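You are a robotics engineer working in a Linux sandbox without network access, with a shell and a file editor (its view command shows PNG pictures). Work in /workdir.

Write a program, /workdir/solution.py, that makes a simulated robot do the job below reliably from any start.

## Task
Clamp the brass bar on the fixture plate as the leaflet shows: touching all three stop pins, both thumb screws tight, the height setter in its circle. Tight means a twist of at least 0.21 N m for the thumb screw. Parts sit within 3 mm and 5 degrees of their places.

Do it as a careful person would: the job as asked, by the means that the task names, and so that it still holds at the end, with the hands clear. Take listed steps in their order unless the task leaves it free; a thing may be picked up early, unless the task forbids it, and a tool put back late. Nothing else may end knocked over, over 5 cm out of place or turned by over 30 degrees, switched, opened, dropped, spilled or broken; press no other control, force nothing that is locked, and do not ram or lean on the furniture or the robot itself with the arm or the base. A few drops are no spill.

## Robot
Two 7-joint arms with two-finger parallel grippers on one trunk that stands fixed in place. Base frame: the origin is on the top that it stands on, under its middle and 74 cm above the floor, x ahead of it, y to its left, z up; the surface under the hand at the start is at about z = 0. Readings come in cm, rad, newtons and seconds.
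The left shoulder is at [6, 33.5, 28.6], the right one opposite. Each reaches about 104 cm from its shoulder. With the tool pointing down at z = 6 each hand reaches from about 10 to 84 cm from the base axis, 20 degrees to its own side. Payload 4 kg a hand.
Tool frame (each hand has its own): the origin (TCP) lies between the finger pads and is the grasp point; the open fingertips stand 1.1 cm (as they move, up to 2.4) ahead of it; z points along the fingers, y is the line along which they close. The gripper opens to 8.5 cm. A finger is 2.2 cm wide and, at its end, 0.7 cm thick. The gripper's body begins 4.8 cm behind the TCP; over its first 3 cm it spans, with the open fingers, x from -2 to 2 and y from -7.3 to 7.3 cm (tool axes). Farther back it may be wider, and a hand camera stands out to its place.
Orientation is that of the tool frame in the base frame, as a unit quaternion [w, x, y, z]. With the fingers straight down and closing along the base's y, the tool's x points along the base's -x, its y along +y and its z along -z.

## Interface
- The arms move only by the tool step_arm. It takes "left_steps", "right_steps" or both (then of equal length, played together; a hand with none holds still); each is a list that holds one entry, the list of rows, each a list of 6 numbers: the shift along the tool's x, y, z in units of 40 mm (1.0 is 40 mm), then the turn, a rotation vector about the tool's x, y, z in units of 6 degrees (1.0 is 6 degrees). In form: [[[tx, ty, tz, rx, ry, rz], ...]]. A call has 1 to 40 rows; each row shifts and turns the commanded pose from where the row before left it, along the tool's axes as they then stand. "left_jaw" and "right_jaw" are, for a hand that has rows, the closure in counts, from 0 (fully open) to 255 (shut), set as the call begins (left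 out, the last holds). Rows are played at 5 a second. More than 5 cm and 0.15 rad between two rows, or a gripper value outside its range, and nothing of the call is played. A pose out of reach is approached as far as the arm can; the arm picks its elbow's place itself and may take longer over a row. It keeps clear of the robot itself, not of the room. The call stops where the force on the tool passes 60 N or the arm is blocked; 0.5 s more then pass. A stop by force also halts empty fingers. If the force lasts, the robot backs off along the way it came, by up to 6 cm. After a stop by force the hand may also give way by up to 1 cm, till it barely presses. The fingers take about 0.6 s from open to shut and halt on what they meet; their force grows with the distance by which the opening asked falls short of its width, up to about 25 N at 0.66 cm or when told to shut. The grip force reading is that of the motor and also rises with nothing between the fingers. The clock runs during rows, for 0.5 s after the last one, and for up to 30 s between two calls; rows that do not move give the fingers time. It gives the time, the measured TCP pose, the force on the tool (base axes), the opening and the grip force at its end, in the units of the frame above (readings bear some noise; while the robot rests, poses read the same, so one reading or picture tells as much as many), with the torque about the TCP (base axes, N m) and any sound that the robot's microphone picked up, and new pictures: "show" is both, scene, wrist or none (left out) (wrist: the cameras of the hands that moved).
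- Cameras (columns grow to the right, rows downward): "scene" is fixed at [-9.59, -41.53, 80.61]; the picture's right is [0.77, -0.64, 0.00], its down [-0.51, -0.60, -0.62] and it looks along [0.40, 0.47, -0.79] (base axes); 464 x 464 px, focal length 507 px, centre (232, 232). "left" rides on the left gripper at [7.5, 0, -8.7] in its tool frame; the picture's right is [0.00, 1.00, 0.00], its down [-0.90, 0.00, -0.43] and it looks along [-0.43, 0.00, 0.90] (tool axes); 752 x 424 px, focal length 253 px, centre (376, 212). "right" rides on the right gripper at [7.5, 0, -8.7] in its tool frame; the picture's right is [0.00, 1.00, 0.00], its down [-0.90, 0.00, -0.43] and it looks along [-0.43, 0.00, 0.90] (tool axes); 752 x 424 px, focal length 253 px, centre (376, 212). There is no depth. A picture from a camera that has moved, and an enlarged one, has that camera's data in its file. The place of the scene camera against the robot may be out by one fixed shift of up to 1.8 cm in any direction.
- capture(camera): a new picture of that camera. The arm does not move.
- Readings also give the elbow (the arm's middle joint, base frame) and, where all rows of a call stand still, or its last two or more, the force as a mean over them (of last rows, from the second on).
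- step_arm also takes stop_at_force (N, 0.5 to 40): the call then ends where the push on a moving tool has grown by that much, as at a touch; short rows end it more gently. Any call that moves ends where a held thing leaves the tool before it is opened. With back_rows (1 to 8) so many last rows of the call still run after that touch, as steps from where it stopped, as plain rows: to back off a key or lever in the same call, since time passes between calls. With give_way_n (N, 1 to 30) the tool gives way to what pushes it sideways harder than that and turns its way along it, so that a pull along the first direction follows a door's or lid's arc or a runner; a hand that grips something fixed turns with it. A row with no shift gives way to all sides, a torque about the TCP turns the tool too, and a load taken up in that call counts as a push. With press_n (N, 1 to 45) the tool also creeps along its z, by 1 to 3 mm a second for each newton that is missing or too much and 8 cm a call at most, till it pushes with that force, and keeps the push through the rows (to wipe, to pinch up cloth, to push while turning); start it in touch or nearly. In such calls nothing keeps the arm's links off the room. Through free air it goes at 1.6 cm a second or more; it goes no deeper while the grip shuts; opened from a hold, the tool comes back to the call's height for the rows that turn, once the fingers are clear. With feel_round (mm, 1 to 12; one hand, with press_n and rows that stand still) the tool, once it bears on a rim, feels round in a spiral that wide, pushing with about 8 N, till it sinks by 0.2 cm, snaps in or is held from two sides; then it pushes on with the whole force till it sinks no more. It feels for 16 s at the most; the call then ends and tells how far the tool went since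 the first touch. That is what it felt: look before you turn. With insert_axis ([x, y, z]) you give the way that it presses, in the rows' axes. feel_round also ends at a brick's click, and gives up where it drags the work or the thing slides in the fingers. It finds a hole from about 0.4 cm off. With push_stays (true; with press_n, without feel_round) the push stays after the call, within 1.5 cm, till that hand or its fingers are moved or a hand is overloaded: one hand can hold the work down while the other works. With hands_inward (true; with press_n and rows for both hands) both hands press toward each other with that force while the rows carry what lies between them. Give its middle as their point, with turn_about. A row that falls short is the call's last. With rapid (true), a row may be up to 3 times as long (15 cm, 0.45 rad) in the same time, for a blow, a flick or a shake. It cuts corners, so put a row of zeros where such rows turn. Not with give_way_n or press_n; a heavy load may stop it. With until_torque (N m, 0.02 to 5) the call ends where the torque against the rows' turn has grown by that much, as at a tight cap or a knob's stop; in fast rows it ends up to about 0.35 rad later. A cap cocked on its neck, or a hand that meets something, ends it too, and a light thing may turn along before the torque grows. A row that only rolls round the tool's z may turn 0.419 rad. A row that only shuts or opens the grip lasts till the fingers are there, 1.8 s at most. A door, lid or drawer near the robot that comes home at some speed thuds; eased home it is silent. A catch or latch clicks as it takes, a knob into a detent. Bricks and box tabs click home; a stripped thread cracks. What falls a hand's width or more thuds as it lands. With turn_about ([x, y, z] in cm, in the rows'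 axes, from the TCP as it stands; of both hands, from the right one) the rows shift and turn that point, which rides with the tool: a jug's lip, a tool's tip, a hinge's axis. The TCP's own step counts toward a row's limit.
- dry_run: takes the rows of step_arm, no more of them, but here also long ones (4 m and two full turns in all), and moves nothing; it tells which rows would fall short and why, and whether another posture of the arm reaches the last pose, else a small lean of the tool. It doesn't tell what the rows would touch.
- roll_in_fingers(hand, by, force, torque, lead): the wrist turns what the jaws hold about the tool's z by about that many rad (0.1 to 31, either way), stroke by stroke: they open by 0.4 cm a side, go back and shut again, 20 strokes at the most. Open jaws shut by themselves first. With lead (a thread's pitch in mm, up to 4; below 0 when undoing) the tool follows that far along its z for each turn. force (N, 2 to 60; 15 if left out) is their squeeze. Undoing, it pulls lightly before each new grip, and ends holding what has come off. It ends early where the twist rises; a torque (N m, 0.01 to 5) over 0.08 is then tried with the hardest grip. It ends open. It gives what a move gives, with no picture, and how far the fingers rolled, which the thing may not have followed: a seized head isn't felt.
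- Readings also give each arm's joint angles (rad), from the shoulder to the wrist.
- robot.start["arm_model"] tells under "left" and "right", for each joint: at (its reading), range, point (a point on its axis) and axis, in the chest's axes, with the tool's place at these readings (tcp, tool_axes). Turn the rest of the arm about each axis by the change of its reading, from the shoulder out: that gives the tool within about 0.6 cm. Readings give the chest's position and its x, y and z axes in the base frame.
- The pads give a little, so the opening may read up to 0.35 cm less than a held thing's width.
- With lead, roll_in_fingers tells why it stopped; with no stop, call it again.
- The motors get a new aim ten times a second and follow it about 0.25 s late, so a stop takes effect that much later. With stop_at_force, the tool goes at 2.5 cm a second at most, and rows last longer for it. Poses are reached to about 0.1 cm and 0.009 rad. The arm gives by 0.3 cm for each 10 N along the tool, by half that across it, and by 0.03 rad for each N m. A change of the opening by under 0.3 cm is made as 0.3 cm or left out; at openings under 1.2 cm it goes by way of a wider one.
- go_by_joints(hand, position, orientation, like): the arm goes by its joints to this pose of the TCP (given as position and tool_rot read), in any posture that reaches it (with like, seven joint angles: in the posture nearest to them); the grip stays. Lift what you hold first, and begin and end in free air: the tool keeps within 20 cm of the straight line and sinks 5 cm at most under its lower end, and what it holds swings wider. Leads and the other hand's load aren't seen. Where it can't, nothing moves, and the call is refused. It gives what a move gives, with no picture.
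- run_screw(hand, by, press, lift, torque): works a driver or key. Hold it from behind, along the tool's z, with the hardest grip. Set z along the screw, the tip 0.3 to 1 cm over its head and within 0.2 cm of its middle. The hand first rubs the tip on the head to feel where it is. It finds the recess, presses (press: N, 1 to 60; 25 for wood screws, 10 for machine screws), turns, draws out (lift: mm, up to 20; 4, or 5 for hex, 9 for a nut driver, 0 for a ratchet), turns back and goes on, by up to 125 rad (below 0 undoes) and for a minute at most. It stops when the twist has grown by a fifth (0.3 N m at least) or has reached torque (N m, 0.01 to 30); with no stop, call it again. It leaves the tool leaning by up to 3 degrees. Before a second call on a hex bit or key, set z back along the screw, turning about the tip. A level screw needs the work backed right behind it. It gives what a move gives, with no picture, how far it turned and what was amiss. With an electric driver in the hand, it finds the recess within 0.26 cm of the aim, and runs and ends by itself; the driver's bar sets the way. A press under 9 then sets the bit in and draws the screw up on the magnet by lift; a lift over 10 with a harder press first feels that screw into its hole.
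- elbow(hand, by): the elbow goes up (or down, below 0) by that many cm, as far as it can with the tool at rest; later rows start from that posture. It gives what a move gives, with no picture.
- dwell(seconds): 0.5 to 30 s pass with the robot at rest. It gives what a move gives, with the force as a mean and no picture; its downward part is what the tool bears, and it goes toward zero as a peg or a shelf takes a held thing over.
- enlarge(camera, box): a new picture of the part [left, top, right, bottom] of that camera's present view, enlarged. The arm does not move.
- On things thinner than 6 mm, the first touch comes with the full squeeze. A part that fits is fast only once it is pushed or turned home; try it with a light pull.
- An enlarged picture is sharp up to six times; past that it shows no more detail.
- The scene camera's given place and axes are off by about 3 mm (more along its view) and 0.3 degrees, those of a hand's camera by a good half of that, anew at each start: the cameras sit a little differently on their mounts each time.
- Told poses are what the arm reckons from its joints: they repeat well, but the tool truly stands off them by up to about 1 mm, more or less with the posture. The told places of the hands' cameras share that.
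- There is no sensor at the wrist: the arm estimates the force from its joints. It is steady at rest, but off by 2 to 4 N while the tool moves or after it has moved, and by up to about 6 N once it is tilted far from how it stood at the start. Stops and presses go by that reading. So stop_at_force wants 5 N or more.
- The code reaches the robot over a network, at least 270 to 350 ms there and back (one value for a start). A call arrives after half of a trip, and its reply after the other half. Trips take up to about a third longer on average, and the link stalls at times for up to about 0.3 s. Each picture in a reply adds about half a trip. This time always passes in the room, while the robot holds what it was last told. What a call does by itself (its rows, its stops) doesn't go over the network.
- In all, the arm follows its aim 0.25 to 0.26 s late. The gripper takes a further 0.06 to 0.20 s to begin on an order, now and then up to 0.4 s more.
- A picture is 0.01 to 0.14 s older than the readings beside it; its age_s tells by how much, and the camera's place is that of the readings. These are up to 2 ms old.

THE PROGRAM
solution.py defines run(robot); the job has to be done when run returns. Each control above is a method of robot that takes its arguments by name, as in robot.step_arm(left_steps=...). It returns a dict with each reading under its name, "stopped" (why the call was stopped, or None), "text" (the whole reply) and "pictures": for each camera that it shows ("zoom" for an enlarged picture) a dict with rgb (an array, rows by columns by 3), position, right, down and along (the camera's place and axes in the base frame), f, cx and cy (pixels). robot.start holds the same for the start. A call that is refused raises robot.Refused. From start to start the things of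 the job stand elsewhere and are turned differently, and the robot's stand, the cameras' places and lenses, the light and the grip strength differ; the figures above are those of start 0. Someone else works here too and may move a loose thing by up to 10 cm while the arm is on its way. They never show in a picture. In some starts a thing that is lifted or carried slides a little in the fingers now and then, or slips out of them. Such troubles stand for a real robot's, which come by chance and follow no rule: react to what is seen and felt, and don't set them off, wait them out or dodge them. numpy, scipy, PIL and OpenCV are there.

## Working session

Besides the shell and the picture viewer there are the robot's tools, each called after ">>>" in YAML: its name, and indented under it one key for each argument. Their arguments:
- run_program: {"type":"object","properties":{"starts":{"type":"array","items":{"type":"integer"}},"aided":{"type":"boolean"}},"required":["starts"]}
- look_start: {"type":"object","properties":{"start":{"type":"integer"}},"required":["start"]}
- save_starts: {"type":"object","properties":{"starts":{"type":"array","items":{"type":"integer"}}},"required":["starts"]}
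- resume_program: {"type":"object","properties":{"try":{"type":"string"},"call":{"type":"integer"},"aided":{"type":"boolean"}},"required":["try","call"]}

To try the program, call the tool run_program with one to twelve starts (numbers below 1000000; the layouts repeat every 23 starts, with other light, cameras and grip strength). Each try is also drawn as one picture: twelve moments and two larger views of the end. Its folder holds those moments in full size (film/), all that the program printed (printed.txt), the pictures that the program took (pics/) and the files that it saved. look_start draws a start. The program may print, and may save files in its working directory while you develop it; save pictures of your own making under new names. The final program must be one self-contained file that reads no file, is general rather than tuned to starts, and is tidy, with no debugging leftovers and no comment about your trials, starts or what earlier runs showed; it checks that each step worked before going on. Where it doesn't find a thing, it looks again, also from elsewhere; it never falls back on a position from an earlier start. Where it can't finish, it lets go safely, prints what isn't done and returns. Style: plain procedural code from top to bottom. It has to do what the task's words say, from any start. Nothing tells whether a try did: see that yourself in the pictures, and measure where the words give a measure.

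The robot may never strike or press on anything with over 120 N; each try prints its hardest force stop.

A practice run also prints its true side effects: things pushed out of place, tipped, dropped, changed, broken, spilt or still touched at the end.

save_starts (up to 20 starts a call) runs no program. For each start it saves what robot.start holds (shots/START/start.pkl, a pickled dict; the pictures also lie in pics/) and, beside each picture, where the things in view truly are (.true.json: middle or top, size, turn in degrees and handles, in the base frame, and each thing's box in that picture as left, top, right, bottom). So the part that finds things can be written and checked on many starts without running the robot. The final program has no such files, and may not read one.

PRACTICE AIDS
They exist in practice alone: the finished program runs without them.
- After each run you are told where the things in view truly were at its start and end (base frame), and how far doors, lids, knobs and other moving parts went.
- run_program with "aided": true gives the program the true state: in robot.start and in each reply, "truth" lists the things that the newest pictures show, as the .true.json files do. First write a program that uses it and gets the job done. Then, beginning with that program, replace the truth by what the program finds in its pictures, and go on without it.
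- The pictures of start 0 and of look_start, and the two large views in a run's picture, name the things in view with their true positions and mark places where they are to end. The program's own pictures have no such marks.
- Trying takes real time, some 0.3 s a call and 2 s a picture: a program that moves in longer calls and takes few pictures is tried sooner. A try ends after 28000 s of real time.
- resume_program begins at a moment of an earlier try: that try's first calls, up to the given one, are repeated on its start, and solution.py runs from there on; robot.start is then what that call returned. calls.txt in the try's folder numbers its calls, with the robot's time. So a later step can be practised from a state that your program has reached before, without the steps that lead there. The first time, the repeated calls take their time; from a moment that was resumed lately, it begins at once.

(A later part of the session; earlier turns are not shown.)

>>> run_program:
  starts: [0,16]
  aided: true

```text
start 0: the program ran to its end; ended at 887 s after 374 calls; force stops 0; side effects: none; picture: runs/015_start0/film.png
truly, at the start (base frame, cm): rest button middle [18.8, 21.4, 1.1], turned 131.0 degrees; stop pin middle [15.9, 7.4, 1.8], turned 129.0 degrees; rest button middle [35.8, 4.4, 0.7], turned 79.0 degrees; stop pin middle [35.9, 14.6, 1.8], turned 34.0 degrees; rest button middle [40.9, 9.9, 1.1], turned 30.0 degrees; stop pin middle [40.0, 16.9, 1.8], turned 1.0 degrees; brass bar middle [22.3, -18.2, 0.6], turned -97.0 degrees; heel post middle [32.2, 18.6, 2.1], turned -118.0 degrees; clamp strap middle [12.5, 1.1, 0.6], turned 44.0 degrees; heel post middle [35.8, 0.5, 2.1], turned 142.0 degrees; clamp strap middle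 [38.2, -18.5, 0.6], turned 23.0 degrees; height setter middle [8.5, -21.8, 1.0], turned 27.0 degrees; thumb screw middle [37.6, -6.1, 1.6], turned 140.0 degrees; thumb screw middle [8.3, -9.8, 1.6], turned 72.0 degrees; clamping leaflet middle [55.9, 6.6, 13.3], turned -96.0 degrees
truly, at the end (base frame, cm): rest button middle [24.7, 7.2, 1.9], turned 102.0 degrees; stop pin middle [24.5, 9.6, 2.3], turned -156.0 degrees; rest button middle [26.0, 0.5, 1.9], turned -65.0 degrees; stop pin middle [29.2, 7.0, 2.3], turned -24.0 degrees; stop pin middle [29.2, 1.0, 2.3], turned 16.0 degrees; brass bar middle [26.1, 4.0, 3.6], turned -90.0 degrees; heel post middle [26.0, -7.0, 2.9], turned -86.0 degrees; clamp strap middle [26.0, 11.9, 4.8], turned 89.0 degrees; heel post middle [26.0, 15.0, 2.9], turned 143.0 degrees; clamp strap middle [26.0, -3.9, 4.8], turned -90.0 degrees; height setter middle [26.0, 4.1, 5.2], turned 101.0 degrees; thumb screw middle [26.0, -3.6, 5.0], turned 129.0 degrees; thumb screw middle [26.0, 11.6, 5.0], turned -100.0 degrees; clamping leaflet middle [55.9, 6.6, 13.3], turned -96.0 degrees

start 16: the program ran to its end; ended at 444 s after 177 calls; force stops 0; side effects: fixture heel is still touched; picture: runs/015_start16/film.png
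truly, at the start (base frame, cm): rest button middle [23.3, 11.5, 1.1], turned 36.0 degrees; stop pin middle [14.9, 11.9, 1.8], turned 70.0 degrees; rest button middle [41.2, 41.3, 1.1], turned 119.0 degrees; stop pin middle [44.5, 2.4, 1.8], turned -17.0 degrees; rest button middle [44.2, -13.8, 1.1], turned 72.0 degrees; stop pin middle [22.8, 17.5, 1.8], turned -70.0 degrees; brass bar middle [11.8, -5.8, 0.6], turned -3.0 degrees; heel post middle [43.7, 29.5, 2.1], turned -95.0 degrees; clamp strap middle [28.0, -43.1, 0.6], turned 172.0 degrees; heel post middle [42.8, -12.1, 0.9], turned -93.0 degrees; clamp strap middle [15.8, -28.7, 0.6], turned -176.0 degrees; height setter middle [25.4, -24.8, 1.0], turned -55.0 degrees; thumb screw middle [41.9, -22.9, 1.6], turned -107.0 degrees; thumb screw middle [53.2, -29.4, 1.6], turned 40.0 degrees; clamping leaflet middle [59.7, 5.8, 13.3], turned -89.0 degrees
truly, at the end (base frame, cm): rest button middle [29.7, 2.2, 1.9], turned 52.0 degrees; stop pin middle [34.1, -4.0, 2.3], turned 87.0 degrees; rest button middle [32.3, 2.2, 1.9], turned -1.0 degrees; stop pin middle [29.5, 4.6, 2.3], turned -160.0 degrees; brass bar middle [11.8, -5.8, 0.6], turned -3.0 degrees; heel post middle [31.0, 10.0, 2.9], turned -95.0 degrees; clamp strap middle [28.0, -43.1, 0.6], turned 172.0 degrees; heel post middle [15.0, 5.9, 10.3], turned -135.0 degrees; clamp strap middle [15.8, -28.7, 0.6], turned -176.0 degrees; height setter middle [25.4, -24.8, 1.0], turned -55.0 degrees; speed knob middle [39.5, 58.5, 0.9], turned -90.0 degrees; cover middle [29.0, 61.5, 0.8], turned -90.0 degrees; fan middle [39.5, 67.0, 1.4], turned -90.0 degrees; clamping leaflet middle [59.7, 5.8, 13.3], turned -89.0 degrees
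CRASH le "solution.py", line 1506, in run
    if not fit_part(kind, goal):
           ~~~~~~~~^^^^^^^^^^^^
  File "solution.py", line 1489, in fit_part
    recover(hand, part)
    ~~~~~~~^^^^^^^^^^^^
  File "solution.py", line 1464, in recover
    raise RuntimeError('still held')
RuntimeError: still held
```

```bash
cd /workdir && ls src tools && wc -l src/*.py && cat build.sh
```

```text
src:
00_head.py
10_geom.py
20_motion.py
30_see.py
40_fit.py
50_survey.py
55_parts.py
60_plan.py
70_handle.py
90_run.py

tools:
ba.py
base.py
dev.py
ld.py
mont.py
ortho.py
t2.py
truths.py
   65 src/00_head.py
  243 src/10_geom.py
  107 src/20_motion.py
  115 src/30_see.py
  162 src/40_fit.py
  107 src/50_survey.py
  247 src/55_parts.py
  217 src/60_plan.py
  232 src/70_handle.py
   13 src/90_run.py
 1508 total
#!/bin/bash
# build.sh final | build.sh dev [extra.py]
cd /workdir
if [ "$1" = final ]; then cat src/*.py | grep -v '^ *note(' > solution.py; else cat src/*.py tools/dev.py $2 > solution.py; fi
python3 -m py_compile solution.py && wc -l solution.py
```

```bash
cd /workdir && cat src/00_head.py src/10_geom.py src/20_motion.py
```

```text
"""Clamp the brass bar on the fixture plate, following the leaflet.

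Lengths are in cm, angles in rad. A pose is a 4 x 4 matrix in the base frame. A part's pose
lies in its middle, with z pointing up as the part is fitted and x along a bar or a strap.
"""
import itertools

import cv2
import numpy as np
from scipy import ndimage
from scipy.spatial.transform import Rotation

PI = np.pi
UP = np.array([0.0, 0.0, 1.0])

# The robot.
SIDE = {'left': 1, 'right': -1}
UPPER_ARM, FOREARM, WRIST_TO_TCP = 42.08, 31.43, 30.95
JOINT_HIGH = np.array([2.95, 2.1, 2.95, 2.5, 2.95, 1.95, 2.93])
JOINT_LOW = np.array([-2.95, -2.1, -2.95, 0.3, -2.95, -1.95, -2.93])
FULLY_OPEN = 8.5
CAMERA_IN_TOOL = np.array([7.5, 0.0, -8.7])

# Round parts as stacked sections (radius, from z, to z, colour); flat parts as half sizes.
ROUND = {
    'button': [(0.5, -1.1, 0.1, 'steel'), (0.8, 0.1, 1.1, 'red')],
    'pin': [(0.6, -1.8, 1.8, 'blue')],
    'post': [(0.5, -2.1, -0.9, 'steel'), (0.9, -0.9, 1.3, 'ochre'), (0.41, 1.3, 2.1, 'steel')],
    'screw': [(0.4, -3.05, 0.95, 'steel'), (0.8, 0.95, 1.75, 'steel'), (1.55, 1.75, 3.05, 'black')],
    'setter': [(1.5, -1.0, -0.4, 'green'), (1.3, -0.4, 1.0, 'steel')],
}
FLAT = {'bar': (5.0, 2.5, 0.6), 'strap': (4.3, 1.2, 0.6), 'plate': (6.5, 13.1, 1.0),
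        'tray': (8.0, 7.8, 1.1), 'rack': (5.3, 2.25, 2.2)}
COLOUR = {'button': 'red', 'pin': 'blue', 'post': 'ochre', 'bar': 'yellow', 'strap': 'steel',
          'screw': 'black', 'setter': 'green', 'tray': 'wood', 'rack': 'wood'}
WANTED = {'button': 3, 'pin': 3, 'post': 2, 'bar': 1, 'strap': 2, 'screw': 2, 'setter': 1}
# How far from upright each round part can come to rest (degrees).
TILTS = {'button': (0, 90, 76, 180), 'pin': (0, 90), 'post': (0, 90, 180), 'screw': (90, 76, 180), 'setter': (0,)}
# The width that the fingers take, and where along an upright or a flat part their tips go.
WIDTH = {'button': 1.6, 'pin': 1.2, 'post': 1.8, 'bar': 5.0, 'strap': 2.4, 'screw': 3.1, 'setter': 2.6}
HOLD_AT = {'button': (0.2,), 'pin': (0.8,), 'post': (0.0,), 'screw': (1.85,), 'setter': (-0.2,),
           'bar': (0.0, 1.0, -1.0, 2.0, -2.0), 'strap': (1.8, 0.6, 3.0, -1.0, -2.6)}
HOVER, PLAY = 6.5, 1.0
SINKS = {'button': 1.2, 'pin': 1.5, 'post': 1.2}
# The least score at which a part counts as seen.
SURE = {'button': 0.16, 'pin': 0.2, 'post': 0.12, 'bar': 0.18, 'strap': 0.27, 'screw': 0.09, 'setter': 0.08}
STRAP_HOLES = (3.3, -0.1)
CELL = 0.25

# The plate's marked holes (x, y from its middle, outer radius of the ring, colour).
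PLATE_TOP = 2.0
RINGS = [(1.3, 3.2, 0.97, 'red'), (-1.3, 3.2, 0.97, 'red'), (0.0, -3.5, 0.97, 'red'),
         (3.125, 3.0, 1.065, 'blue'), (3.125, -3.0, 1.065, 'blue'), (-1.5, 5.625, 1.065, 'blue'),
         (0.0, 11.0, 0.97, 'yellow'), (0.0, -11.0, 0.97, 'yellow'),
         (0.0, 7.6, 0.87, 'steel'), (0.0, -7.6, 0.87, 'steel')]
RING_OF = {'button': 'red', 'pin': 'blue', 'post': 'yellow', 'screw': 'steel'}

# Where each hand looks over the bench from: x, y to its own side, yaw and tilt in degrees.
STATIONS = [(32, 12, 180, 10), (20, 8, 195, 25), (34, 12, 270, 10), (36, 12, 0, 15), (36, 34, 0, 15),
            (32, 35, 90, 20), (32, 35, 150, 25)]

# What the program knows: the robot, its last readings, the bench and the parts.
S = {}


# ---------------------------------------------------------------- poses and solids

def turn(vector):
    return Rotation.from_rotvec(vector).as_matrix()


def frame(position=0, axes=np.eye(3)):
    pose = np.eye(4)
    pose[:3, :3] = axes
    pose[:3, 3] = position
    return pose


def shifted(pose, shift):
    pose = pose.copy()
    pose[..., :3, 3] += shift
    return pose


def carried(pose, points):
    """Points given in a pose's own axes, in the base frame."""
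    return np.asarray(points, float) @ pose[:3, :3].T + pose[:3, 3]


def unit(vector):
    return vector / np.maximum(np.linalg.norm(vector, axis=-1, keepdims=True), 1e-9)


def heading(vector):
    return np.arctan2(vector[1], vector[0])


def angle_between(pose, other):
    return Rotation.from_matrix(pose[:3, :3].T @ other[:3, :3]).magnitude()


def hand_axes(yaw, tilt=0.0):
    """Fingers down with the camera toward yaw; tilt swings the fingers toward the camera's side."""
    return turn(yaw * UP) @ turn([0, -tilt, 0]) @ np.diag([1.0, -1.0, -1.0])


def box(pose, half):
    return pose, np.array(half, float), False


def rod(start, end, radius):
    start, end = np.array(start, float), np.array(end, float)
    z = unit(end - start)
    x = unit(np.cross(z, [0.6, 0.8, 0.01]))
    half = np.array([radius, radius, np.linalg.norm(end - start) / 2])
    return frame((start + end) / 2, np.stack([x, np.cross(z, x), z], 1)), half, True


def part_solids(kind, pose):
    if kind in FLAT:
        return [box(pose, FLAT[kind])]
    return [(pose @ frame((low + high) / 2 * UP), np.array([r, r, (high - low) / 2]), True)
            for r, low, high, _ in ROUND[kind]]


def distance_to(solids, points, cap=12.0):
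    """Signed distance from each point to the nearest solid, up to cap."""
    flat = points.reshape(-1, 3)
    nearest = np.full(len(flat), cap)
    middle, spread = (flat.max(0) + flat.min(0)) / 2, np.linalg.norm(np.ptp(flat, axis=0)) / 2
    for pose, half, is_round in nearby(solids, middle, spread + cap):
        local = np.abs((flat - pose[:3, 3]) @ pose[:3, :3])
        near = np.flatnonzero((local[:, 0] < half[0] + cap) & (local[:, 1] < half[1] + cap))
        over = local[near] - half
        if is_round:
            over = np.stack([np.hypot(local[near, 0], local[near, 1]) - half[0], over[:, 2]], 1)
        gap = np.linalg.norm(np.maximum(over, 0), axis=1) + np.minimum(over.max(1), 0)
        nearest[near] = np.minimum(nearest[near], gap)
    return nearest.reshape(points.shape[:-1])


def nearby(solids, point, within=12.0):
    return [solid for solid in solids
            if np.linalg.norm(np.maximum(np.abs((point - solid[0][:3, 3]) @ solid[0][:3, :3]) - solid[1], 0)) < within]


def ray_depths(solids, eye, rays):
    """How far each ray from the eye runs before it meets a solid, in its own lengths."""
    nearest = np.full(len(rays), np.inf)
    for pose, half, is_round in solids:
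        start, ray = (eye - pose[:3, 3]) @ pose[:3, :3], rays @ pose[:3, :3] + 1e-9
        ends = (half - 0.02 - start) / ray, (0.02 - half - start) / ray
        low, high = np.minimum(*ends).T, np.maximum(*ends).T
        enter, leave = np.maximum.reduce(low), np.minimum.reduce(high)
        if is_round:
            a, b = ray[:, 0] ** 2 + ray[:, 1] ** 2, ray[:, :2] @ start[:2]
            root = np.sqrt(np.maximum(b * b - a * (start[:2] @ start[:2] - (half[0] - 0.02) ** 2), 0))
            enter, leave = np.maximum(enter, (-b - root) / a), np.minimum(leave, (-b + root) / a)
        nearest = np.where((leave > np.maximum(enter, 0)) & (enter < nearest), enter, nearest)
    return nearest


def hidden(solids, points, eye):
    """Which of the points a solid hides from the eye."""
    return ray_depths(solids, eye, points - eye) < 1


# ---------------------------------------------------------------- the arms

def shoulder(hand):
    return np.array([6.0, 33.0 * SIDE[hand], 28.59])


def other(hand):
    return 'left' if hand == 'right' else 'right'


def tool_pose(hand):
    w, x, y, z = S['now'][hand + '_tool_rot']
    return frame(S['now'][hand + '_position'], Rotation.from_quat([x, y, z, w]).as_matrix())


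def joints(hand):
    return np.array(S['now'][hand + '_joint angles'], float)


def opening(hand):
    return float(S['now'][hand + '_opening'])


def tip_ahead(width):
    """How far the fingertips stand ahead of the TCP at this opening."""
    return np.sqrt(5.75 ** 2 - (width / 2 - 0.57) ** 2) - 3.3


def euler(order, *angles):
    return Rotation.from_euler(order, np.stack(angles, -1).reshape(-1, len(order))).as_matrix()


def forward(hand, q):
    """Elbows, wrists and tool poses for rows of joint angles."""
    s, q = SIDE[hand], np.atleast_2d(q)
    upper = euler('ZY', -s * q[:, 0], q[:, 1])
    fore = upper @ euler('ZY', s * q[:, 2], q[:, 3])
    elbow = shoulder(hand) + UPPER_ARM * upper[:, :, 2]
    wrist = elbow + FOREARM * fore[:, :, 2]
    tool = np.tile(np.eye(4), (len(q), 1, 1))
    tool[:, :3, :3] = fore @ euler('ZYZ', s * q[:, 4], q[:, 5], s * q[:, 6]) * [-1, -1, 1]
    tool[:, :3, 3] = wrist + WRIST_TO_TCP * tool[:, :3, 2]
    return elbow, wrist, tool


def posture(hand, poses, like=None):
    """Joint angles, elbow up, for a stack of tool poses, and which of them the arm can take."""
    s = SIDE[hand]
    reach = poses[:, :3, 3] - WRIST_TO_TCP * poses[:, :3, 2] - shoulder(hand)
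    cosine = ((reach ** 2).sum(1) - UPPER_ARM ** 2 - FOREARM ** 2) / (2 * UPPER_ARM * FOREARM)
    bend = np.arccos(np.clip(cosine, -1, 1))
    lean = (np.arctan2(np.hypot(reach[:, 0], reach[:, 1]), reach[:, 2])
            - np.arctan2(FOREARM * np.sin(bend), UPPER_ARM + FOREARM * np.cos(bend)))
    swing = np.arctan2(reach[:, 1], reach[:, 0])
    rest = euler('ZY', swing, lean + bend).transpose(0, 2, 1) @ poses[:, :3, :3] * [-1, -1, 1]
    roll = s * np.arctan2(rest[:, 1, 2], rest[:, 0, 2])
    pitch = np.arccos(np.clip(rest[:, 2, 2], -1, 1))
    spin = s * np.arctan2(rest[:, 2, 1], -rest[:, 2, 0])
    flip = np.cos(roll - (0 if like is None else like[..., 4])) < 0
    roll, spin = [(angle + PI * flip + PI) % (2 * PI) - PI for angle in (roll, spin)]
    q = np.stack([-s * swing, lean, 0 * lean, bend, roll, np.where(flip, -pitch, pitch), spin], 1)
    return q, ((q > JOINT_LOW) & (q < JOINT_HIGH)).all(1) & (pitch > 0.15)


def hand_spheres(width):
    """The hand as spheres in the tool frame: points on the fingers, then the bulk with a margin."""
    tip = tip_ahead(width)
    outline = [(0, 0), (0.7, 0), (1.35, 0.7), (1.35, 1.5), (1.35, 2.5), (1.35, 3.6), (0, 1), (0, 2.2)]
    spheres = []
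    for s in (-1, 1):
        spheres += [(x, s * (width / 2 + out), tip - back, 0.0)
                    for out, back in outline for x in (-1.1, -0.55, 0, 0.55, 1.1)]
        spheres += [(0, s * (width / 2 + 1.2), tip - 5.0, 2.0), (0, s * (width / 2 + 1.8), tip - 7.0, 2.4),
                    (0, s * (4.7 + 0.1 * width), -7.5, 2.5), (0, s * 1.5, -7.0, 2.6),
                    (5.5, s * 2.5, -15.5, 4.2)]
    spheres += [(0, 0, -11.5, 4.8), (-3.8, 0, -10.2, 2.7), (-3.8, 0, -12.5, 2.7), (8.3, 0, -10.2, 3.5)]
    spheres += [(0, 0, z, 5.8) for z in (-16, -21, -26, -31)]
    return np.array(spheres)


def hand_solids(pose, width):
    """The fingers and their links as boxes, for what they hide from the camera."""
    tip = tip_ahead(width)
    solids = [box(pose @ frame([0, 0, -7.0]), (2.3, 7.0, 2.0))]
    for s in (-1, 1):
        solids += [box(pose @ frame([0, s * (width / 2 + 0.8), tip - 1.85]), (1.25, 0.7, 2.0)),
                   box(pose @ frame([0, s * (width / 2 + 1.3), tip - 4.6]), (1.7, 1.3, 1.1)),
                   box(pose @ frame([0, s * (width / 4 + 2.4), tip - 6.6]), (2.1, 2.4, 1.5))]
    return solids


def arm_solids(hand, q=None):
    elbow, wrist, tool = [item[0] for item in forward(hand, joints(hand) if q is None else q)]
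    return [rod(shoulder(hand), elbow + 5 * unit(elbow - shoulder(hand)), 6.0), rod(elbow, wrist, 6.0),
            box(tool @ frame([2.5, 0, -16.5]), (8.5, 7.5, 19.5))]


def robot_solids():
    """The columns that carry the arms and the camera mast between them."""
    return ([rod([6, 33 * s, 0], [6, 33 * s, 33], 4.9) for s in (-1, 1)]
            + [rod([0, 0, 0], [0, 0, 8.6], 5.2), rod([-1, 0, 0], [-1, 0, 110], 2.6),
               box(frame([-4, 0, 9.65]), (11.3, 2.9, 1.05))])


def bench_solids(skip=()):
    """Everything on the bench, the table top aside."""
    solids = robot_solids() + [solid for group in S['fixed'].values() for solid in group]
    for part in S['parts']:
        if part is not S['held'] and not any(part is item for item in skip):
            solids += part_solids(part['kind'], part['pose'])
    return solids


def clearance(hand, q, width, solids, load=None, floor=0.0):
    """The least gap, for each row of joint angles, between arm, hand and load and the room."""
    elbow, wrist, tool = forward(hand, q)
    spheres = hand_spheres(width)
    if load is not None:
        spheres = np.vstack([spheres, load])
    points = spheres[:, :3] @ tool[:, :3, :3].transpose(0, 2, 1) + tool[:, None, :3, 3]
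    links = [shoulder(hand) + f * (elbow - shoulder(hand)) for f in (0.45, 0.65, 0.85, 1.0)]
    links += [elbow + f * (wrist - elbow) for f in (0.25, 0.5, 0.75)]
    points = np.concatenate([points, np.stack(links, 1)], 1)
    radii = np.concatenate([spheres[:, 3], np.full(len(links), 7.0)])
    fine = radii == 0
    to_floor = (points[..., 2] - radii - floor - 0.1) * np.where(fine, 15, 1)
    return np.minimum.reduce([distance_to(solids, points[:, fine], 3.0).min(1), to_floor.min(1),
                              (distance_to(solids, points[:, ~fine], 10.0) - radii[~fine]).min(1)])


def load_spheres():
    """The held part as spheres in the tool frame."""
    if S['held'] is None:
        return None
    spheres = []
    for pose, half, is_round in part_solids(S['held']['kind'], S['grip']):
        corners = [(0, 0, z) for z in (-1, 1)] if is_round else [(x, y, 0) for x in (-1, 0, 1) for y in (-1, 1)]
        spheres += [(*point, half[0] if is_round else half[2]) for point in carried(pose, corners * half)]
    return np.array(spheres)


# ---------------------------------------------------------------- moving

def command(name, **arguments):
    S['now'] = getattr(S['robot'], name)(**arguments)
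    return S['now']


def set_jaw(hand, width):
    """Open the fingers to this width; 0 shuts them with their full force."""
    counts = 255 if width == 0 else int(np.clip((8.51 - width) / 0.0335, 0, 255))
    command('step_arm', **{hand + '_steps': [[[0.0] * 6]], hand + '_jaw': counts})


def slide(hand, goal, step=2.0, **options):
    """Move the tool straight to a pose; tells whether it got there."""
    start = tool_pose(hand)
    shift = goal[:3, 3] - start[:3, 3]
    rotation = Rotation.from_matrix(start[:3, :3].T @ goal[:3, :3]).as_rotvec()
    count = int(np.clip(np.ceil(max(np.linalg.norm(shift) / step, np.linalg.norm(rotation) / 0.08)), 1, 40))
    rows = [[*map(float, shift @ start[:3, :3] @ turn(rotation * i / count) / count / 4.0),
             *map(float, np.degrees(rotation) / count / 6.0)] for i in range(count)]
    reply = command('step_arm', **{hand + '_steps': [rows]}, **options)
    return not reply['stopped'] and np.linalg.norm(tool_pose(hand)[:3, 3] - goal[:3, 3]) < 0.4


def route(hand, goal, banned):
    """Postures that lead to the goal posture by clear, direct swings, or None."""
    start = joints(hand)
    solids = bench_solids() + arm_solids(other(hand))
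    width, load = opening(hand), load_spheres()
    between = np.array([start + f * (goal - start) for f in (0, 0.33, 0.5, 0.67, 1)])
    poses = forward(hand, between)[2]
    nodes = [start, goal]
    for lift in (8, 18):
        q, possible = posture(hand, shifted(poses, lift * UP), between)
        nodes += list(q[possible])
    for x, y in ((32, 14), (36, 34)):
        home = posture(hand, frame([x, y * SIDE[hand], 27], hand_axes(0))[None])[0][0]
        nodes += [np.append(home[:6], spin) for spin in between[::2, 6]]
    gaps = np.minimum(clearance(hand, np.array(nodes), width, solids, load), 1.5)

    def is_clear(a, b):
        count = int(np.abs(nodes[b] - nodes[a]).max() / 0.05) + 8
        q = np.linspace(nodes[a], nodes[b], count)
        track = forward(hand, q)[2][:, :3, 3]
        astray = np.linalg.norm(track - np.linspace(track[0], track[-1], count), axis=1).max()
        needed = min([1.5] + [gaps[i] - 0.15 for i in (a, b) if i < 2])
        return (astray < 16 and track[:, 2].min() > min(track[0, 2], track[-1, 2]) - 2.5
                and clearance(hand, q, width, solids, load).min() >= needed)

    queue, reached = [(0.0, [0])], set()
    while queue:
        queue.sort(reverse=True)
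        cost, path = queue.pop()
        if path[-1] in reached or (len(path) > 1 and not is_clear(*path[-2:])):
            continue
        if path[-1] == 1:
            return [nodes[i] for i in path[1:]]
        reached.add(path[-1])
        queue += [(cost + 1.2 + np.abs(node - nodes[path[-1]]).max(), path + [i])
                  for i, node in enumerate(nodes) if i not in reached
                  and not (len(path) == 1 and any(np.allclose(node, q, atol=0.02) for q in banned))]
    return None


def swing_to(hand, goal):
    """Bring the tool to a pose in free air, by the joints; tells whether it got there."""
    q, possible = posture(hand, goal[None])
    if not possible[0]:
        return False
    banned = []
    for _ in range(5):
        if np.abs(joints(hand) - q[0]).max() < 0.02:
            return True
        path = route(hand, q[0], banned)
        if path is None:
            return False
        for node in path:
            pose = forward(hand, node)[2][0]
            x, y, z, w = map(float, Rotation.from_matrix(pose[:3, :3]).as_quat())
            try:
                reply = command('go_by_joints', hand=hand, position=[*map(float, pose[:3, 3])],
                                orientation=[w, x, y, z], like=[*map(float, node)])
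            except S['robot'].Refused:
                banned.append(node)
                break
            if reply['stopped']:
                return False
        else:
            return np.linalg.norm(tool_pose(hand)[:3, 3] - goal[:3, 3]) < 0.5
    return False


def rest_pose(hand):
    if hand == 'left':
        return frame([30, 50, 36], hand_axes(0))
    return frame([33, np.clip(S['bench'][0][1] + 9, -52, -39), 38], hand_axes(0))


def go_to(hand, goal):
    """Swing one hand to a pose once the other one is out of the way."""
    idle = other(hand)
    if np.linalg.norm(tool_pose(idle)[:3, 3] - rest_pose(idle)[:3, 3]) > 2:
        swing_to(idle, rest_pose(idle))
    return swing_to(hand, goal)
```

```bash
cd /workdir && cat src/30_see.py src/40_fit.py src/50_survey.py
```

```text
# ---------------------------------------------------------------- pictures

def nominal_mount():
    """The hand camera in the tool frame: x to the picture's right, y down it, z along the view."""
    return frame(CAMERA_IN_TOOL, np.array([[0, -0.9026, -0.4305], [1, 0, 0], [0, -0.4305, 0.9026]]))


def camera(view):
    return view['tool'] @ S['mount'][view['hand']]


def as_view(hand, picture):
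    tool = tool_pose(hand)
    return {'hand': hand, 'tool': tool, 'rgb': np.ascontiguousarray(picture['rgb'], np.uint8),
            'f': float(picture['f']), 'centre': np.array([picture['cx'], picture['cy']], float),
            'screens': hand_solids(tool, opening(hand)) + arm_solids(other(hand))}


def wide_view(hand):
    return as_view(hand, S['robot'].capture(camera=hand)['pictures'][hand])


def close_view(hand, points, margin):
    """An enlarged picture that takes in these points and a margin (cm) round them."""
    lens = as_view(hand, S['robot'].start['pictures'][hand])
    whole = np.array(lens['rgb'].shape[1::-1])
    spots = pixels(lens, np.vstack([np.array(points) + margin * side * camera(lens)[:3, axis]
                                    for side in (-1, 1) for axis in (0, 1)]))
    size = np.clip(np.ptp(spots, axis=0) / whole, 0.2, 1).max() * whole
    corner = np.clip((spots.min(0) + spots.max(0) - size) / 2, 0, whole - size)
    reply = S['robot'].enlarge(camera=hand, box=[int(v) for v in (*corner, *(corner + size))])
    return as_view(hand, reply['pictures']['zoom'])


def pixels(view, points):
    pose = camera(view)
    local = (points - pose[:3, 3]) @ pose[:3, :3]
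    return view['centre'] + view['f'] * local[..., :2] / np.maximum(local[..., 2:], 0.01)


def in_picture(view, spots, border=2):
    return ((spots > border) & (spots < np.array(view['rgb'].shape[1::-1]) - border)).all(-1)


def shades(view, spots):
    """Log colours at a grid of picture spots, the bench top being neutral."""
    spots = np.clip(spots - 0.5, -5, 5000).astype(np.float32)
    colours = cv2.remap(view['rgb'], spots, None, cv2.INTER_LINEAR, borderMode=cv2.BORDER_REPLICATE)
    return np.log(colours + np.float32(6)) - S['white'][view['hand']]


def balance_white(hand, views):
    """The commonest colour in a hand's pictures is that of the bench top."""
    colours = np.concatenate([view['rgb'][:230:4, 150:600:4].reshape(-1, 3)
                              for view in views if view['hand'] == hand])
    colours = np.log(colours + 6.0)
    tints = colours - colours[:, 1:2]
    common = np.median(tints, 0)
    for _ in range(3):
        alike = np.abs(tints - common).max(1) < 0.06
        common = np.median(tints[alike], 0)
    S['white'][hand] = (common + np.median(colours[alike, 1])).astype(np.float32)


def ramp(value, low, high):
    return np.clip((value - low) / (high - low), 0, 1)


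def likeness(colour, shade):
    """From 0 to 1, how much log colours look like the named colour."""
    warm, cold = shade[..., 0] - shade[..., 1], shade[..., 2] - shade[..., 1]
    if colour == 'red':
        return ramp(warm + np.minimum(cold, 0), 0.17, 0.55)
    if colour == 'blue':
        return ramp(cold - warm, 0.25, 0.65)
    if colour == 'yellow':
        return ramp(-cold - warm, 0.17, 0.34) * ramp(warm, -0.05, 0.05)
    if colour == 'ochre':
        return ramp(-cold - warm, 0.35, 0.6) * ramp(warm, -0.05, 0.05)
    if colour == 'green':
        return ramp(-warm, 0.06, 0.25) * ramp(-cold, 0.0, 0.12)
    if colour == 'wood':
        return ramp(warm, 0.1, 0.18) * ramp(-cold, 0.15, 0.25) * ramp(-cold - warm, 0.3, 0.2)
    neutral = ramp(np.maximum(np.abs(warm), np.abs(cold)), 0.3, 0.15)
    return neutral * ramp(shade[..., 1], -0.35, -0.75) if colour == 'black' else neutral


def map_grid(low, high, cell):
    return np.stack(np.meshgrid(*[np.arange(a, b, cell) for a, b in zip(low, high)], indexing='ij'), -1)


def tall_solids():
    return robot_solids() + S['fixed'].get('leaflet', []) + S['fixed'].get('walls', [])


def overhead(views, grid, height, feature):
    """Lay each picture on a level plane and average a feature of it over the pictures."""
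    points = np.dstack([grid, np.full(grid.shape[:2], height)])
    coarse = points[::3, ::3]
    total, count = 0, np.zeros(grid.shape[:2], np.float32)
    for view in views:
        spots = pixels(view, points)
        seen = in_picture(view, spots[::3, ::3], 4)
        if not seen.any():
            continue
        eye = camera(view)[:3, 3]
        below = eye + (coarse[seen] - eye) * eye[2] / max(eye[2] - height, 0.1)
        seen[seen] = ~hidden(view['screens'] + tall_solids(), below, eye)
        seen = ndimage.binary_erosion(seen, border_value=1).repeat(3, 0).repeat(3, 1)
        seen = seen[:grid.shape[0], :grid.shape[1]]
        total = total + np.atleast_3d(feature(shades(view, spots))) * seen[..., None]
        count += seen
    return total / np.maximum(count, 1)[..., None], count


# ---------------------------------------------------------------- fitting shapes to edges

def circle(centre, radius, colour, angles=None):
    """Edge samples round a level circle: points, tangents, a point on the inner side, colours."""
    if angles is None:
        angles = np.arange(0, 2 * PI, PI / 14)
    out = np.stack([np.cos(angles), np.sin(angles), 0 * angles], 1)
    return centre + radius * out, np.cross(UP, out), centre + 0 * out, [colour] * len(out)


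def line(start, end, inner, colour, spacing):
    count = max(2, int(np.linalg.norm(end - start) / spacing))
    points = start + np.outer((np.arange(count) + 0.5) / count, end - start)
    return points, unit(end - start) + 0 * points, inner + 0 * points, [colour] * count


def outline(kind, eye):
    """The edges of a shape that face an eye, all in the shape's own axes."""
    pieces = []
    if kind == 'plate':
        pieces = [circle(np.array([x, y, FLAT[kind][2]]), r, colour) for x, y, r, colour in RINGS]
    elif kind in FLAT:
        half = np.array(FLAT[kind])
        for axis in range(3):
            for a, b in ((-1, -1), (-1, 1), (1, -1), (1, 1)):
                middle = np.roll([0, a, b], axis) * half
                along = np.roll([1, 0, 0], axis) * half
                if (np.sign(middle) * (eye - middle) > 0).any() and middle[2] >= 0:
                    pieces.append(line(middle - along, middle + along, 0.6 * middle, COLOUR[kind], 0.25))
        if kind == 'strap':
            pieces += [circle(np.array([x, 0, half[2]]), 0.55, 'steel') for x in STRAP_HOLES]
    else:
        aside = np.hypot(eye[0], eye[1])
        for r, low, high, colour in ROUND[kind]:
            inner = (low + high) / 2 * UP
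            spread = np.arccos(min(r / max(aside, 1e-6), 1))
            for angle in heading(eye) + np.array([-spread, spread]):
                rim = r * np.array([np.cos(angle), np.sin(angle), 0])
                if aside > 2 * r:
                    pieces.append(line(rim + low * UP, rim + high * UP, inner, colour, 0.13))
            angles = np.arange(-PI, PI, 0.15 / r)
            for z, faces_eye in ((low, eye[2] < low), (high, eye[2] > high)):
                kept = angles[faces_eye | (np.abs(angles) < spread)]
                points, tangents, _, colours = circle(z * UP, r - 0.03, colour, kept + heading(eye))
                pieces.append((points, tangents, inner + 0 * points, colours))
    return [np.concatenate(column) for column in zip(*pieces)]


def visible_edges(kind, pose, view, screens):
    """The edge samples of a shape that a picture can show, in the shape's own axes."""
    eye = camera(view)[:3, 3]
    edges = outline(kind, (eye - pose[:3, 3]) @ pose[:3, :3])
    points = carried(pose, edges[0])
    shown = in_picture(view, pixels(view, points), 4)
    own = [] if kind in FLAT else part_solids(kind, pose)
    shown &= ~hidden(nearby(screens, pose[:3, 3]) + own + view['screens'], points + 0.05 * unit(eye - points), eye)
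    return [column[shown] for column in edges]


def edge_misses(edges, pose, view, reach):
    """Look across each edge sample for the picture's edge, up to reach (cm) either way.

    Gives the samples' places, the direction across each, the miss along it (cm), how strong
    the edge found is, and how strong an edge lies on the sample itself.
    """
    lens = camera(view)
    points, inner = carried(pose, edges[0]), carried(pose, edges[2])
    spots = pixels(view, points)
    along = unit(pixels(view, points + 0.01 * edges[1] @ pose[:3, :3].T) - spots)
    normal = along[:, ::-1] * [1, -1]
    normal *= np.where((normal * (spots - pixels(view, inner))).sum(1) < 0, -1, 1)[:, None]
    scale = view['f'] / np.maximum((points - lens[:3, 3]) @ lens[:3, 2], 1)
    step = np.maximum(reach * scale / 10, 0.4)
    gap = int(np.clip(np.round(max(1.3, 0.035 * scale.mean()) / step.mean()), 1, 5))
    offsets = np.arange(-10 - gap, 11 + gap)
    profile = shades(view, spots[:, None] + (step[:, None] * offsets)[..., None] * normal[:, None])
    alike = np.zeros(profile.shape[:2])
    for colour in set(edges[3]):
        alike[edges[3] == colour] = likeness(colour, profile[edges[3] == colour])
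    change = np.linalg.norm(profile[:, 2 * gap:] - profile[:, :-2 * gap], axis=2)
    strength = change / (change + 0.35) * (0.15 + 0.85 * alike[:, :-2 * gap]) * (1 - 0.4 * alike[:, 2 * gap:])
    favoured = strength * np.exp(-(np.arange(-10, 11) / 11) ** 2)
    rows, best = np.arange(len(points)), favoured.argmax(1)
    window = np.clip(best[:, None] + np.arange(-gap - 1, gap + 2), 0, 20)
    peak = change[rows[:, None], window] ** 3 + 1e-9
    miss = ((peak * window).sum(1) / peak.sum(1) - 10) * step / scale
    slant = (normal * (spots - view['centre'])).sum(1) / view['f']
    across = np.column_stack([normal, -slant]) @ lens[:3, :3].T
    return points, across, miss, strength[rows, best], strength[:, 9:12].max(1)


def edge_weights(miss, strength, reach):
    noise = 0.012 + 0.15 * reach
    weights = strength / (1 + (miss / (0.02 + 0.4 * reach)) ** 2) ** 2
    return weights * min(1.0, 60 / len(miss)) / noise ** 2


def motion_rows(points, across, centre, axes):
    """How the edges move with a shift along, and a turn about, each of the axes at a centre."""
    return np.hstack([across @ axes, np.cross(points - centre, across) @ axes])


def nudged(pose, change, centre, axes):
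    rotation = turn(axes @ change[3:])
    return frame(centre + axes @ change[:3] + rotation @ (pose[:3, 3] - centre), rotation @ pose[:3, :3])


def fit(kind, pose, views, doubt, reaches, screens=(), axes=np.eye(3), pivot=None):
    """Move a shape onto the pictures' edges; gives the pose and how well it then agrees (0 to 1).

    doubt is how far the first pose may be off: shifts along the axes, then turns about them.
    """
    pivot = pose[:3, 3] if pivot is None else pivot
    stiffness = np.diag(1 / np.square(doubt))
    moved = np.zeros(6)
    for reach in reaches:
        if reach == reaches[0] or reach == reaches[len(reaches) // 2]:
            seen = [(view, visible_edges(kind, pose, view, screens)) for view in views]
            seen = [(view, edges) for view, edges in seen if len(edges[0]) >= 12]
        if not seen:
            return pose, 0.0
        matrix, pull, agreement = stiffness.copy(), -stiffness @ moved, []
        for view, edges in seen:
            points, across, miss, strength, here = edge_misses(edges, pose, view, reach)
            rows = motion_rows(points, across, pivot + axes @ moved[:3], axes)
            weights = edge_weights(miss, strength, reach)
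            matrix += rows.T @ (rows * weights[:, None])
            pull += rows.T @ (weights * miss)
            agreement.append(here)
        change = np.linalg.solve(matrix, pull)
        pose = nudged(pose, change, pivot + axes @ moved[:3], axes)
        moved += change
    return pose, float(np.concatenate(agreement).mean())


def calibrate(views):
    """Fit the plate, and each camera's place on its hand, to the rings in many pictures."""
    doubt = np.array([1, 1, 1e-3, 1e-4, 1e-4, 0.1] + 2 * [0.15, 0.15, 0.15, 0.003, 0.003, 0.003])
    moved = np.zeros(18)
    seen = [(view, visible_edges('plate', S['plate'], view, tall_solids())) for view in views]
    for reach in (0.4, 0.3, 0.2, 0.15, 0.1, 0.1):
        matrix = np.diag(doubt ** -2)
        pull = -matrix @ moved
        for view, edges in seen:
            if len(edges[0]) < 60:
                continue
            points, across, miss, strength, _ = edge_misses(edges, S['plate'], view, reach)
            lens, first = camera(view), 6 if view['hand'] == 'left' else 12
            rows = np.zeros((len(miss), 18))
            rows[:, :6] = motion_rows(points, across, S['plate'][:3, 3], np.eye(3))
            rows[:, first:first + 6] = -motion_rows(points, across, lens[:3, 3], lens[:3, :3])
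            weights = edge_weights(miss, strength, reach) * 0.1 * min(view['f'] / 500, 1) ** 2
            matrix += rows.T @ (rows * weights[:, None])
            pull += rows.T @ (weights * miss)
        change = np.linalg.solve(matrix, pull)
        moved += change
        S['plate'] = nudged(S['plate'], change[:6], S['plate'][:3, 3], np.eye(3))
        for hand, part in (('left', change[6:12]), ('right', change[12:])):
            S['mount'][hand] = S['mount'][hand] @ frame(part[:3], turn(part[3:]))
    S['fixed']['plate'] = part_solids('plate', S['plate'])


# ---------------------------------------------------------------- finding things

def match(layers, template, yaws):
    """Slide and turn a template of points (x, y, layer) over maps; best score and yaw by cell."""
    best, best_yaw = -np.inf, 0.0
    for yaw in yaws:
        maps = layers(yaw)
        steps = np.round(np.array(template)[:, :2] @ turn(yaw * UP)[:2, :2].T / CELL).astype(int)
        pad = np.abs(steps).max()
        rows, columns = maps[0].shape
        maps = [np.pad(layer.astype(np.float32), pad) for layer in maps]
        total = sum(maps[point[2]][pad + i:pad + i + rows, pad + j:pad + j + columns]
                    for (i, j), point in zip(steps, template)) / len(template)
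        best_yaw = np.where(total > best, yaw, best_yaw)
        best = np.maximum(best, total)
    return best, best_yaw


def peaks(score, apart, least, most):
    """Cells of the highest scores that lie apart."""
    score, found = score.copy(), []
    reach = int(apart / CELL)
    while len(found) < most and score.max() > least:
        i, j = np.unravel_index(score.argmax(), score.shape)
        found.append((i, j))
        score[max(i - reach, 0):i + reach + 1, max(j - reach, 0):j + reach + 1] = -np.inf
    return found


def rim_points(half, inset, layer, end_layer=None):
    x, y = half[0] - inset, half[1] - inset
    sides = [(u, s * y, layer) for u in np.linspace(-x, x, int(2 * x) + 2)[1:-1] for s in (-1, 1)]
    return sides + [(s * x, v, layer if end_layer is None else end_layer)
                    for v in np.linspace(-y, y, int(2 * y) + 3)[1:-1] for s in (-1, 1)]


def find_block(kind, layer, grid, middle):
    """The pose of the rectangle of this kind that a map of its colour shows best, and its score."""
    template = rim_points(FLAT[kind], 0.5, 0) + rim_points(FLAT[kind], -0.5, 1)
    score, yaw = match(lambda _: [layer, 1 - layer], template, np.radians(np.arange(-90, 90, 6)))
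    cell = np.unravel_index(score.argmax(), score.shape)
    return frame([*grid[cell], middle], turn(yaw[cell] * UP)), score[cell]


def measure_room(views):
    """Find the walls, the bench's rear edge and the leaflet: all are warmer in tint than the top."""
    grid = map_grid((-20, -90), (85, 70), CELL)
    S['fixed'] = {}
    tint, count = overhead(views, grid, 0, lambda shade: shade[..., 0] - shade[..., 2])
    tint, xs, ys = np.where(count > 0, tint[..., 0], 1.0), grid[:, 0, 0], grid[0, :, 1]
    off_x = np.percentile(tint[:, (ys > -50) & (ys < 50)], 15, axis=1) > 0.05
    off_y = np.percentile(tint[(xs > 12) & (xs < 58)], 25, axis=0) > 0.05
    warm = ramp(tint, 0.03, 0.09)
    front, rear = xs[off_x & (xs > 50)].min(initial=85), xs[off_x & (xs < 0)].max(initial=-20)
    right = ys[off_y & (ys < -45)].max(initial=-90)
    template = [(x, y, int(x < 0)) for y in np.arange(-20.5, 21, 1.0) for x in (-0.6, 0.6)]
    template += [(x, s * y, int(y > 21)) for s in (-1, 1) for x in (0.4, 0.8, 1.2, 1.6) for y in (20.4, 22.2)]
    score, yaw = match(lambda _: [warm, 1 - warm], template, np.radians(np.arange(-20, 20.5, 1)))
    score[(xs < 30) | (xs > front - 10)] = 0
    score[:, ys > 40] = 0
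    cell = np.unravel_index(score.argmax(), score.shape)
    foot = frame([*grid[cell], 0], turn(yaw[cell] * UP))
    S['fixed'] = {
        'walls': [box(frame([front + 49.5, 0, 0]), (50, 300, 300)), box(frame([0, right - 49.5, 0]), (300, 50, 300))],
        'leaflet': [box(foot @ frame([0, 0, 0], turn([0, 0.46, 0])) @ frame([6.8, 0, 15]), (7, 21.5, 15.5)),
                    box(foot @ frame([9.7, 0, 0]), (10, 21.5, 1))]}
    S['bench'] = np.array([rear + 0.5, right + 1]), np.array([front - 1, 70])


def find_fixtures(views):
    """Find the plate by its rings, then the wooden tray and rack; tells whether the plate was seen."""
    grid = map_grid(*S['bench'], CELL)
    colours = ['red', 'blue', 'yellow', 'wood', 'black']
    maps = overhead(views, grid, PLATE_TOP, lambda shade: np.dstack([likeness(c, shade) for c in colours]))[0]
    layers = [ndimage.gaussian_filter(maps[..., i], 0.4 / CELL) * 2 for i in range(3)] + [maps[..., 4]]
    template = [(x, y, colours.index(colour)) for x, y, _, colour in RINGS if colour in colours]
    template += [(x, y, 3) for x in (-4, 4) for y in (-9, 9)]
    score, yaw = match(lambda _: layers, template, np.radians(np.arange(-180, 180, 4)))
    cell = np.unravel_index(score.argmax(), score.shape)
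    plate = frame([*grid[cell], PLATE_TOP / 2], turn(yaw[cell] * UP))
    S['plate'], agreement = fit('plate', plate, nearest_views(views, plate[:3, 3], 6),
                                (1, 1, 0.02, 1e-4, 1e-4, 0.1), (0.6, 0.4, 0.3, 0.2, 0.15))
    if agreement < 0.2:
        return False
    calibrate(views)
    S['bench'][1][1] = min(70, S['plate'][1, 3] + 54)
    S['fixed']['next place'] = [box(frame([50, S['bench'][1][1] + 50, 0]), (100, 50, 27))]
    wood = maps[..., 3]
    for kind in ('tray', 'rack'):
        if kind == 'rack':
            wood = overhead(views, grid, 2 * FLAT[kind][2], lambda shade: likeness('wood', shade))[0][..., 0]
            wood[distance_to(S['fixed'].get('tray', []), np.dstack([grid, 0 * wood])) < 4] = 0
        pose, score = find_block(kind, wood, grid, FLAT[kind][2])
        if score > 0.65:
            pose = fit(kind, pose, nearest_views(views, pose[:3, 3], 4), (1, 1, 0.01, 1e-4, 1e-4, 0.1),
                       (0.7, 0.5, 0.3, 0.2))[0]
            S['fixed'][kind] = part_solids(kind, pose)
    return True


def nearest_views(views, point, most):
    """The pictures that show a point largest."""
    showing = [view for view in views if in_picture(view, pixels(view, point), 12)
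               and not hidden(view['screens'] + tall_solids(), point[None], camera(view)[:3, 3])[0]]
    return sorted(showing, key=lambda view: np.linalg.norm(camera(view)[:3, 3] - point) / view['f'])[:most]
```

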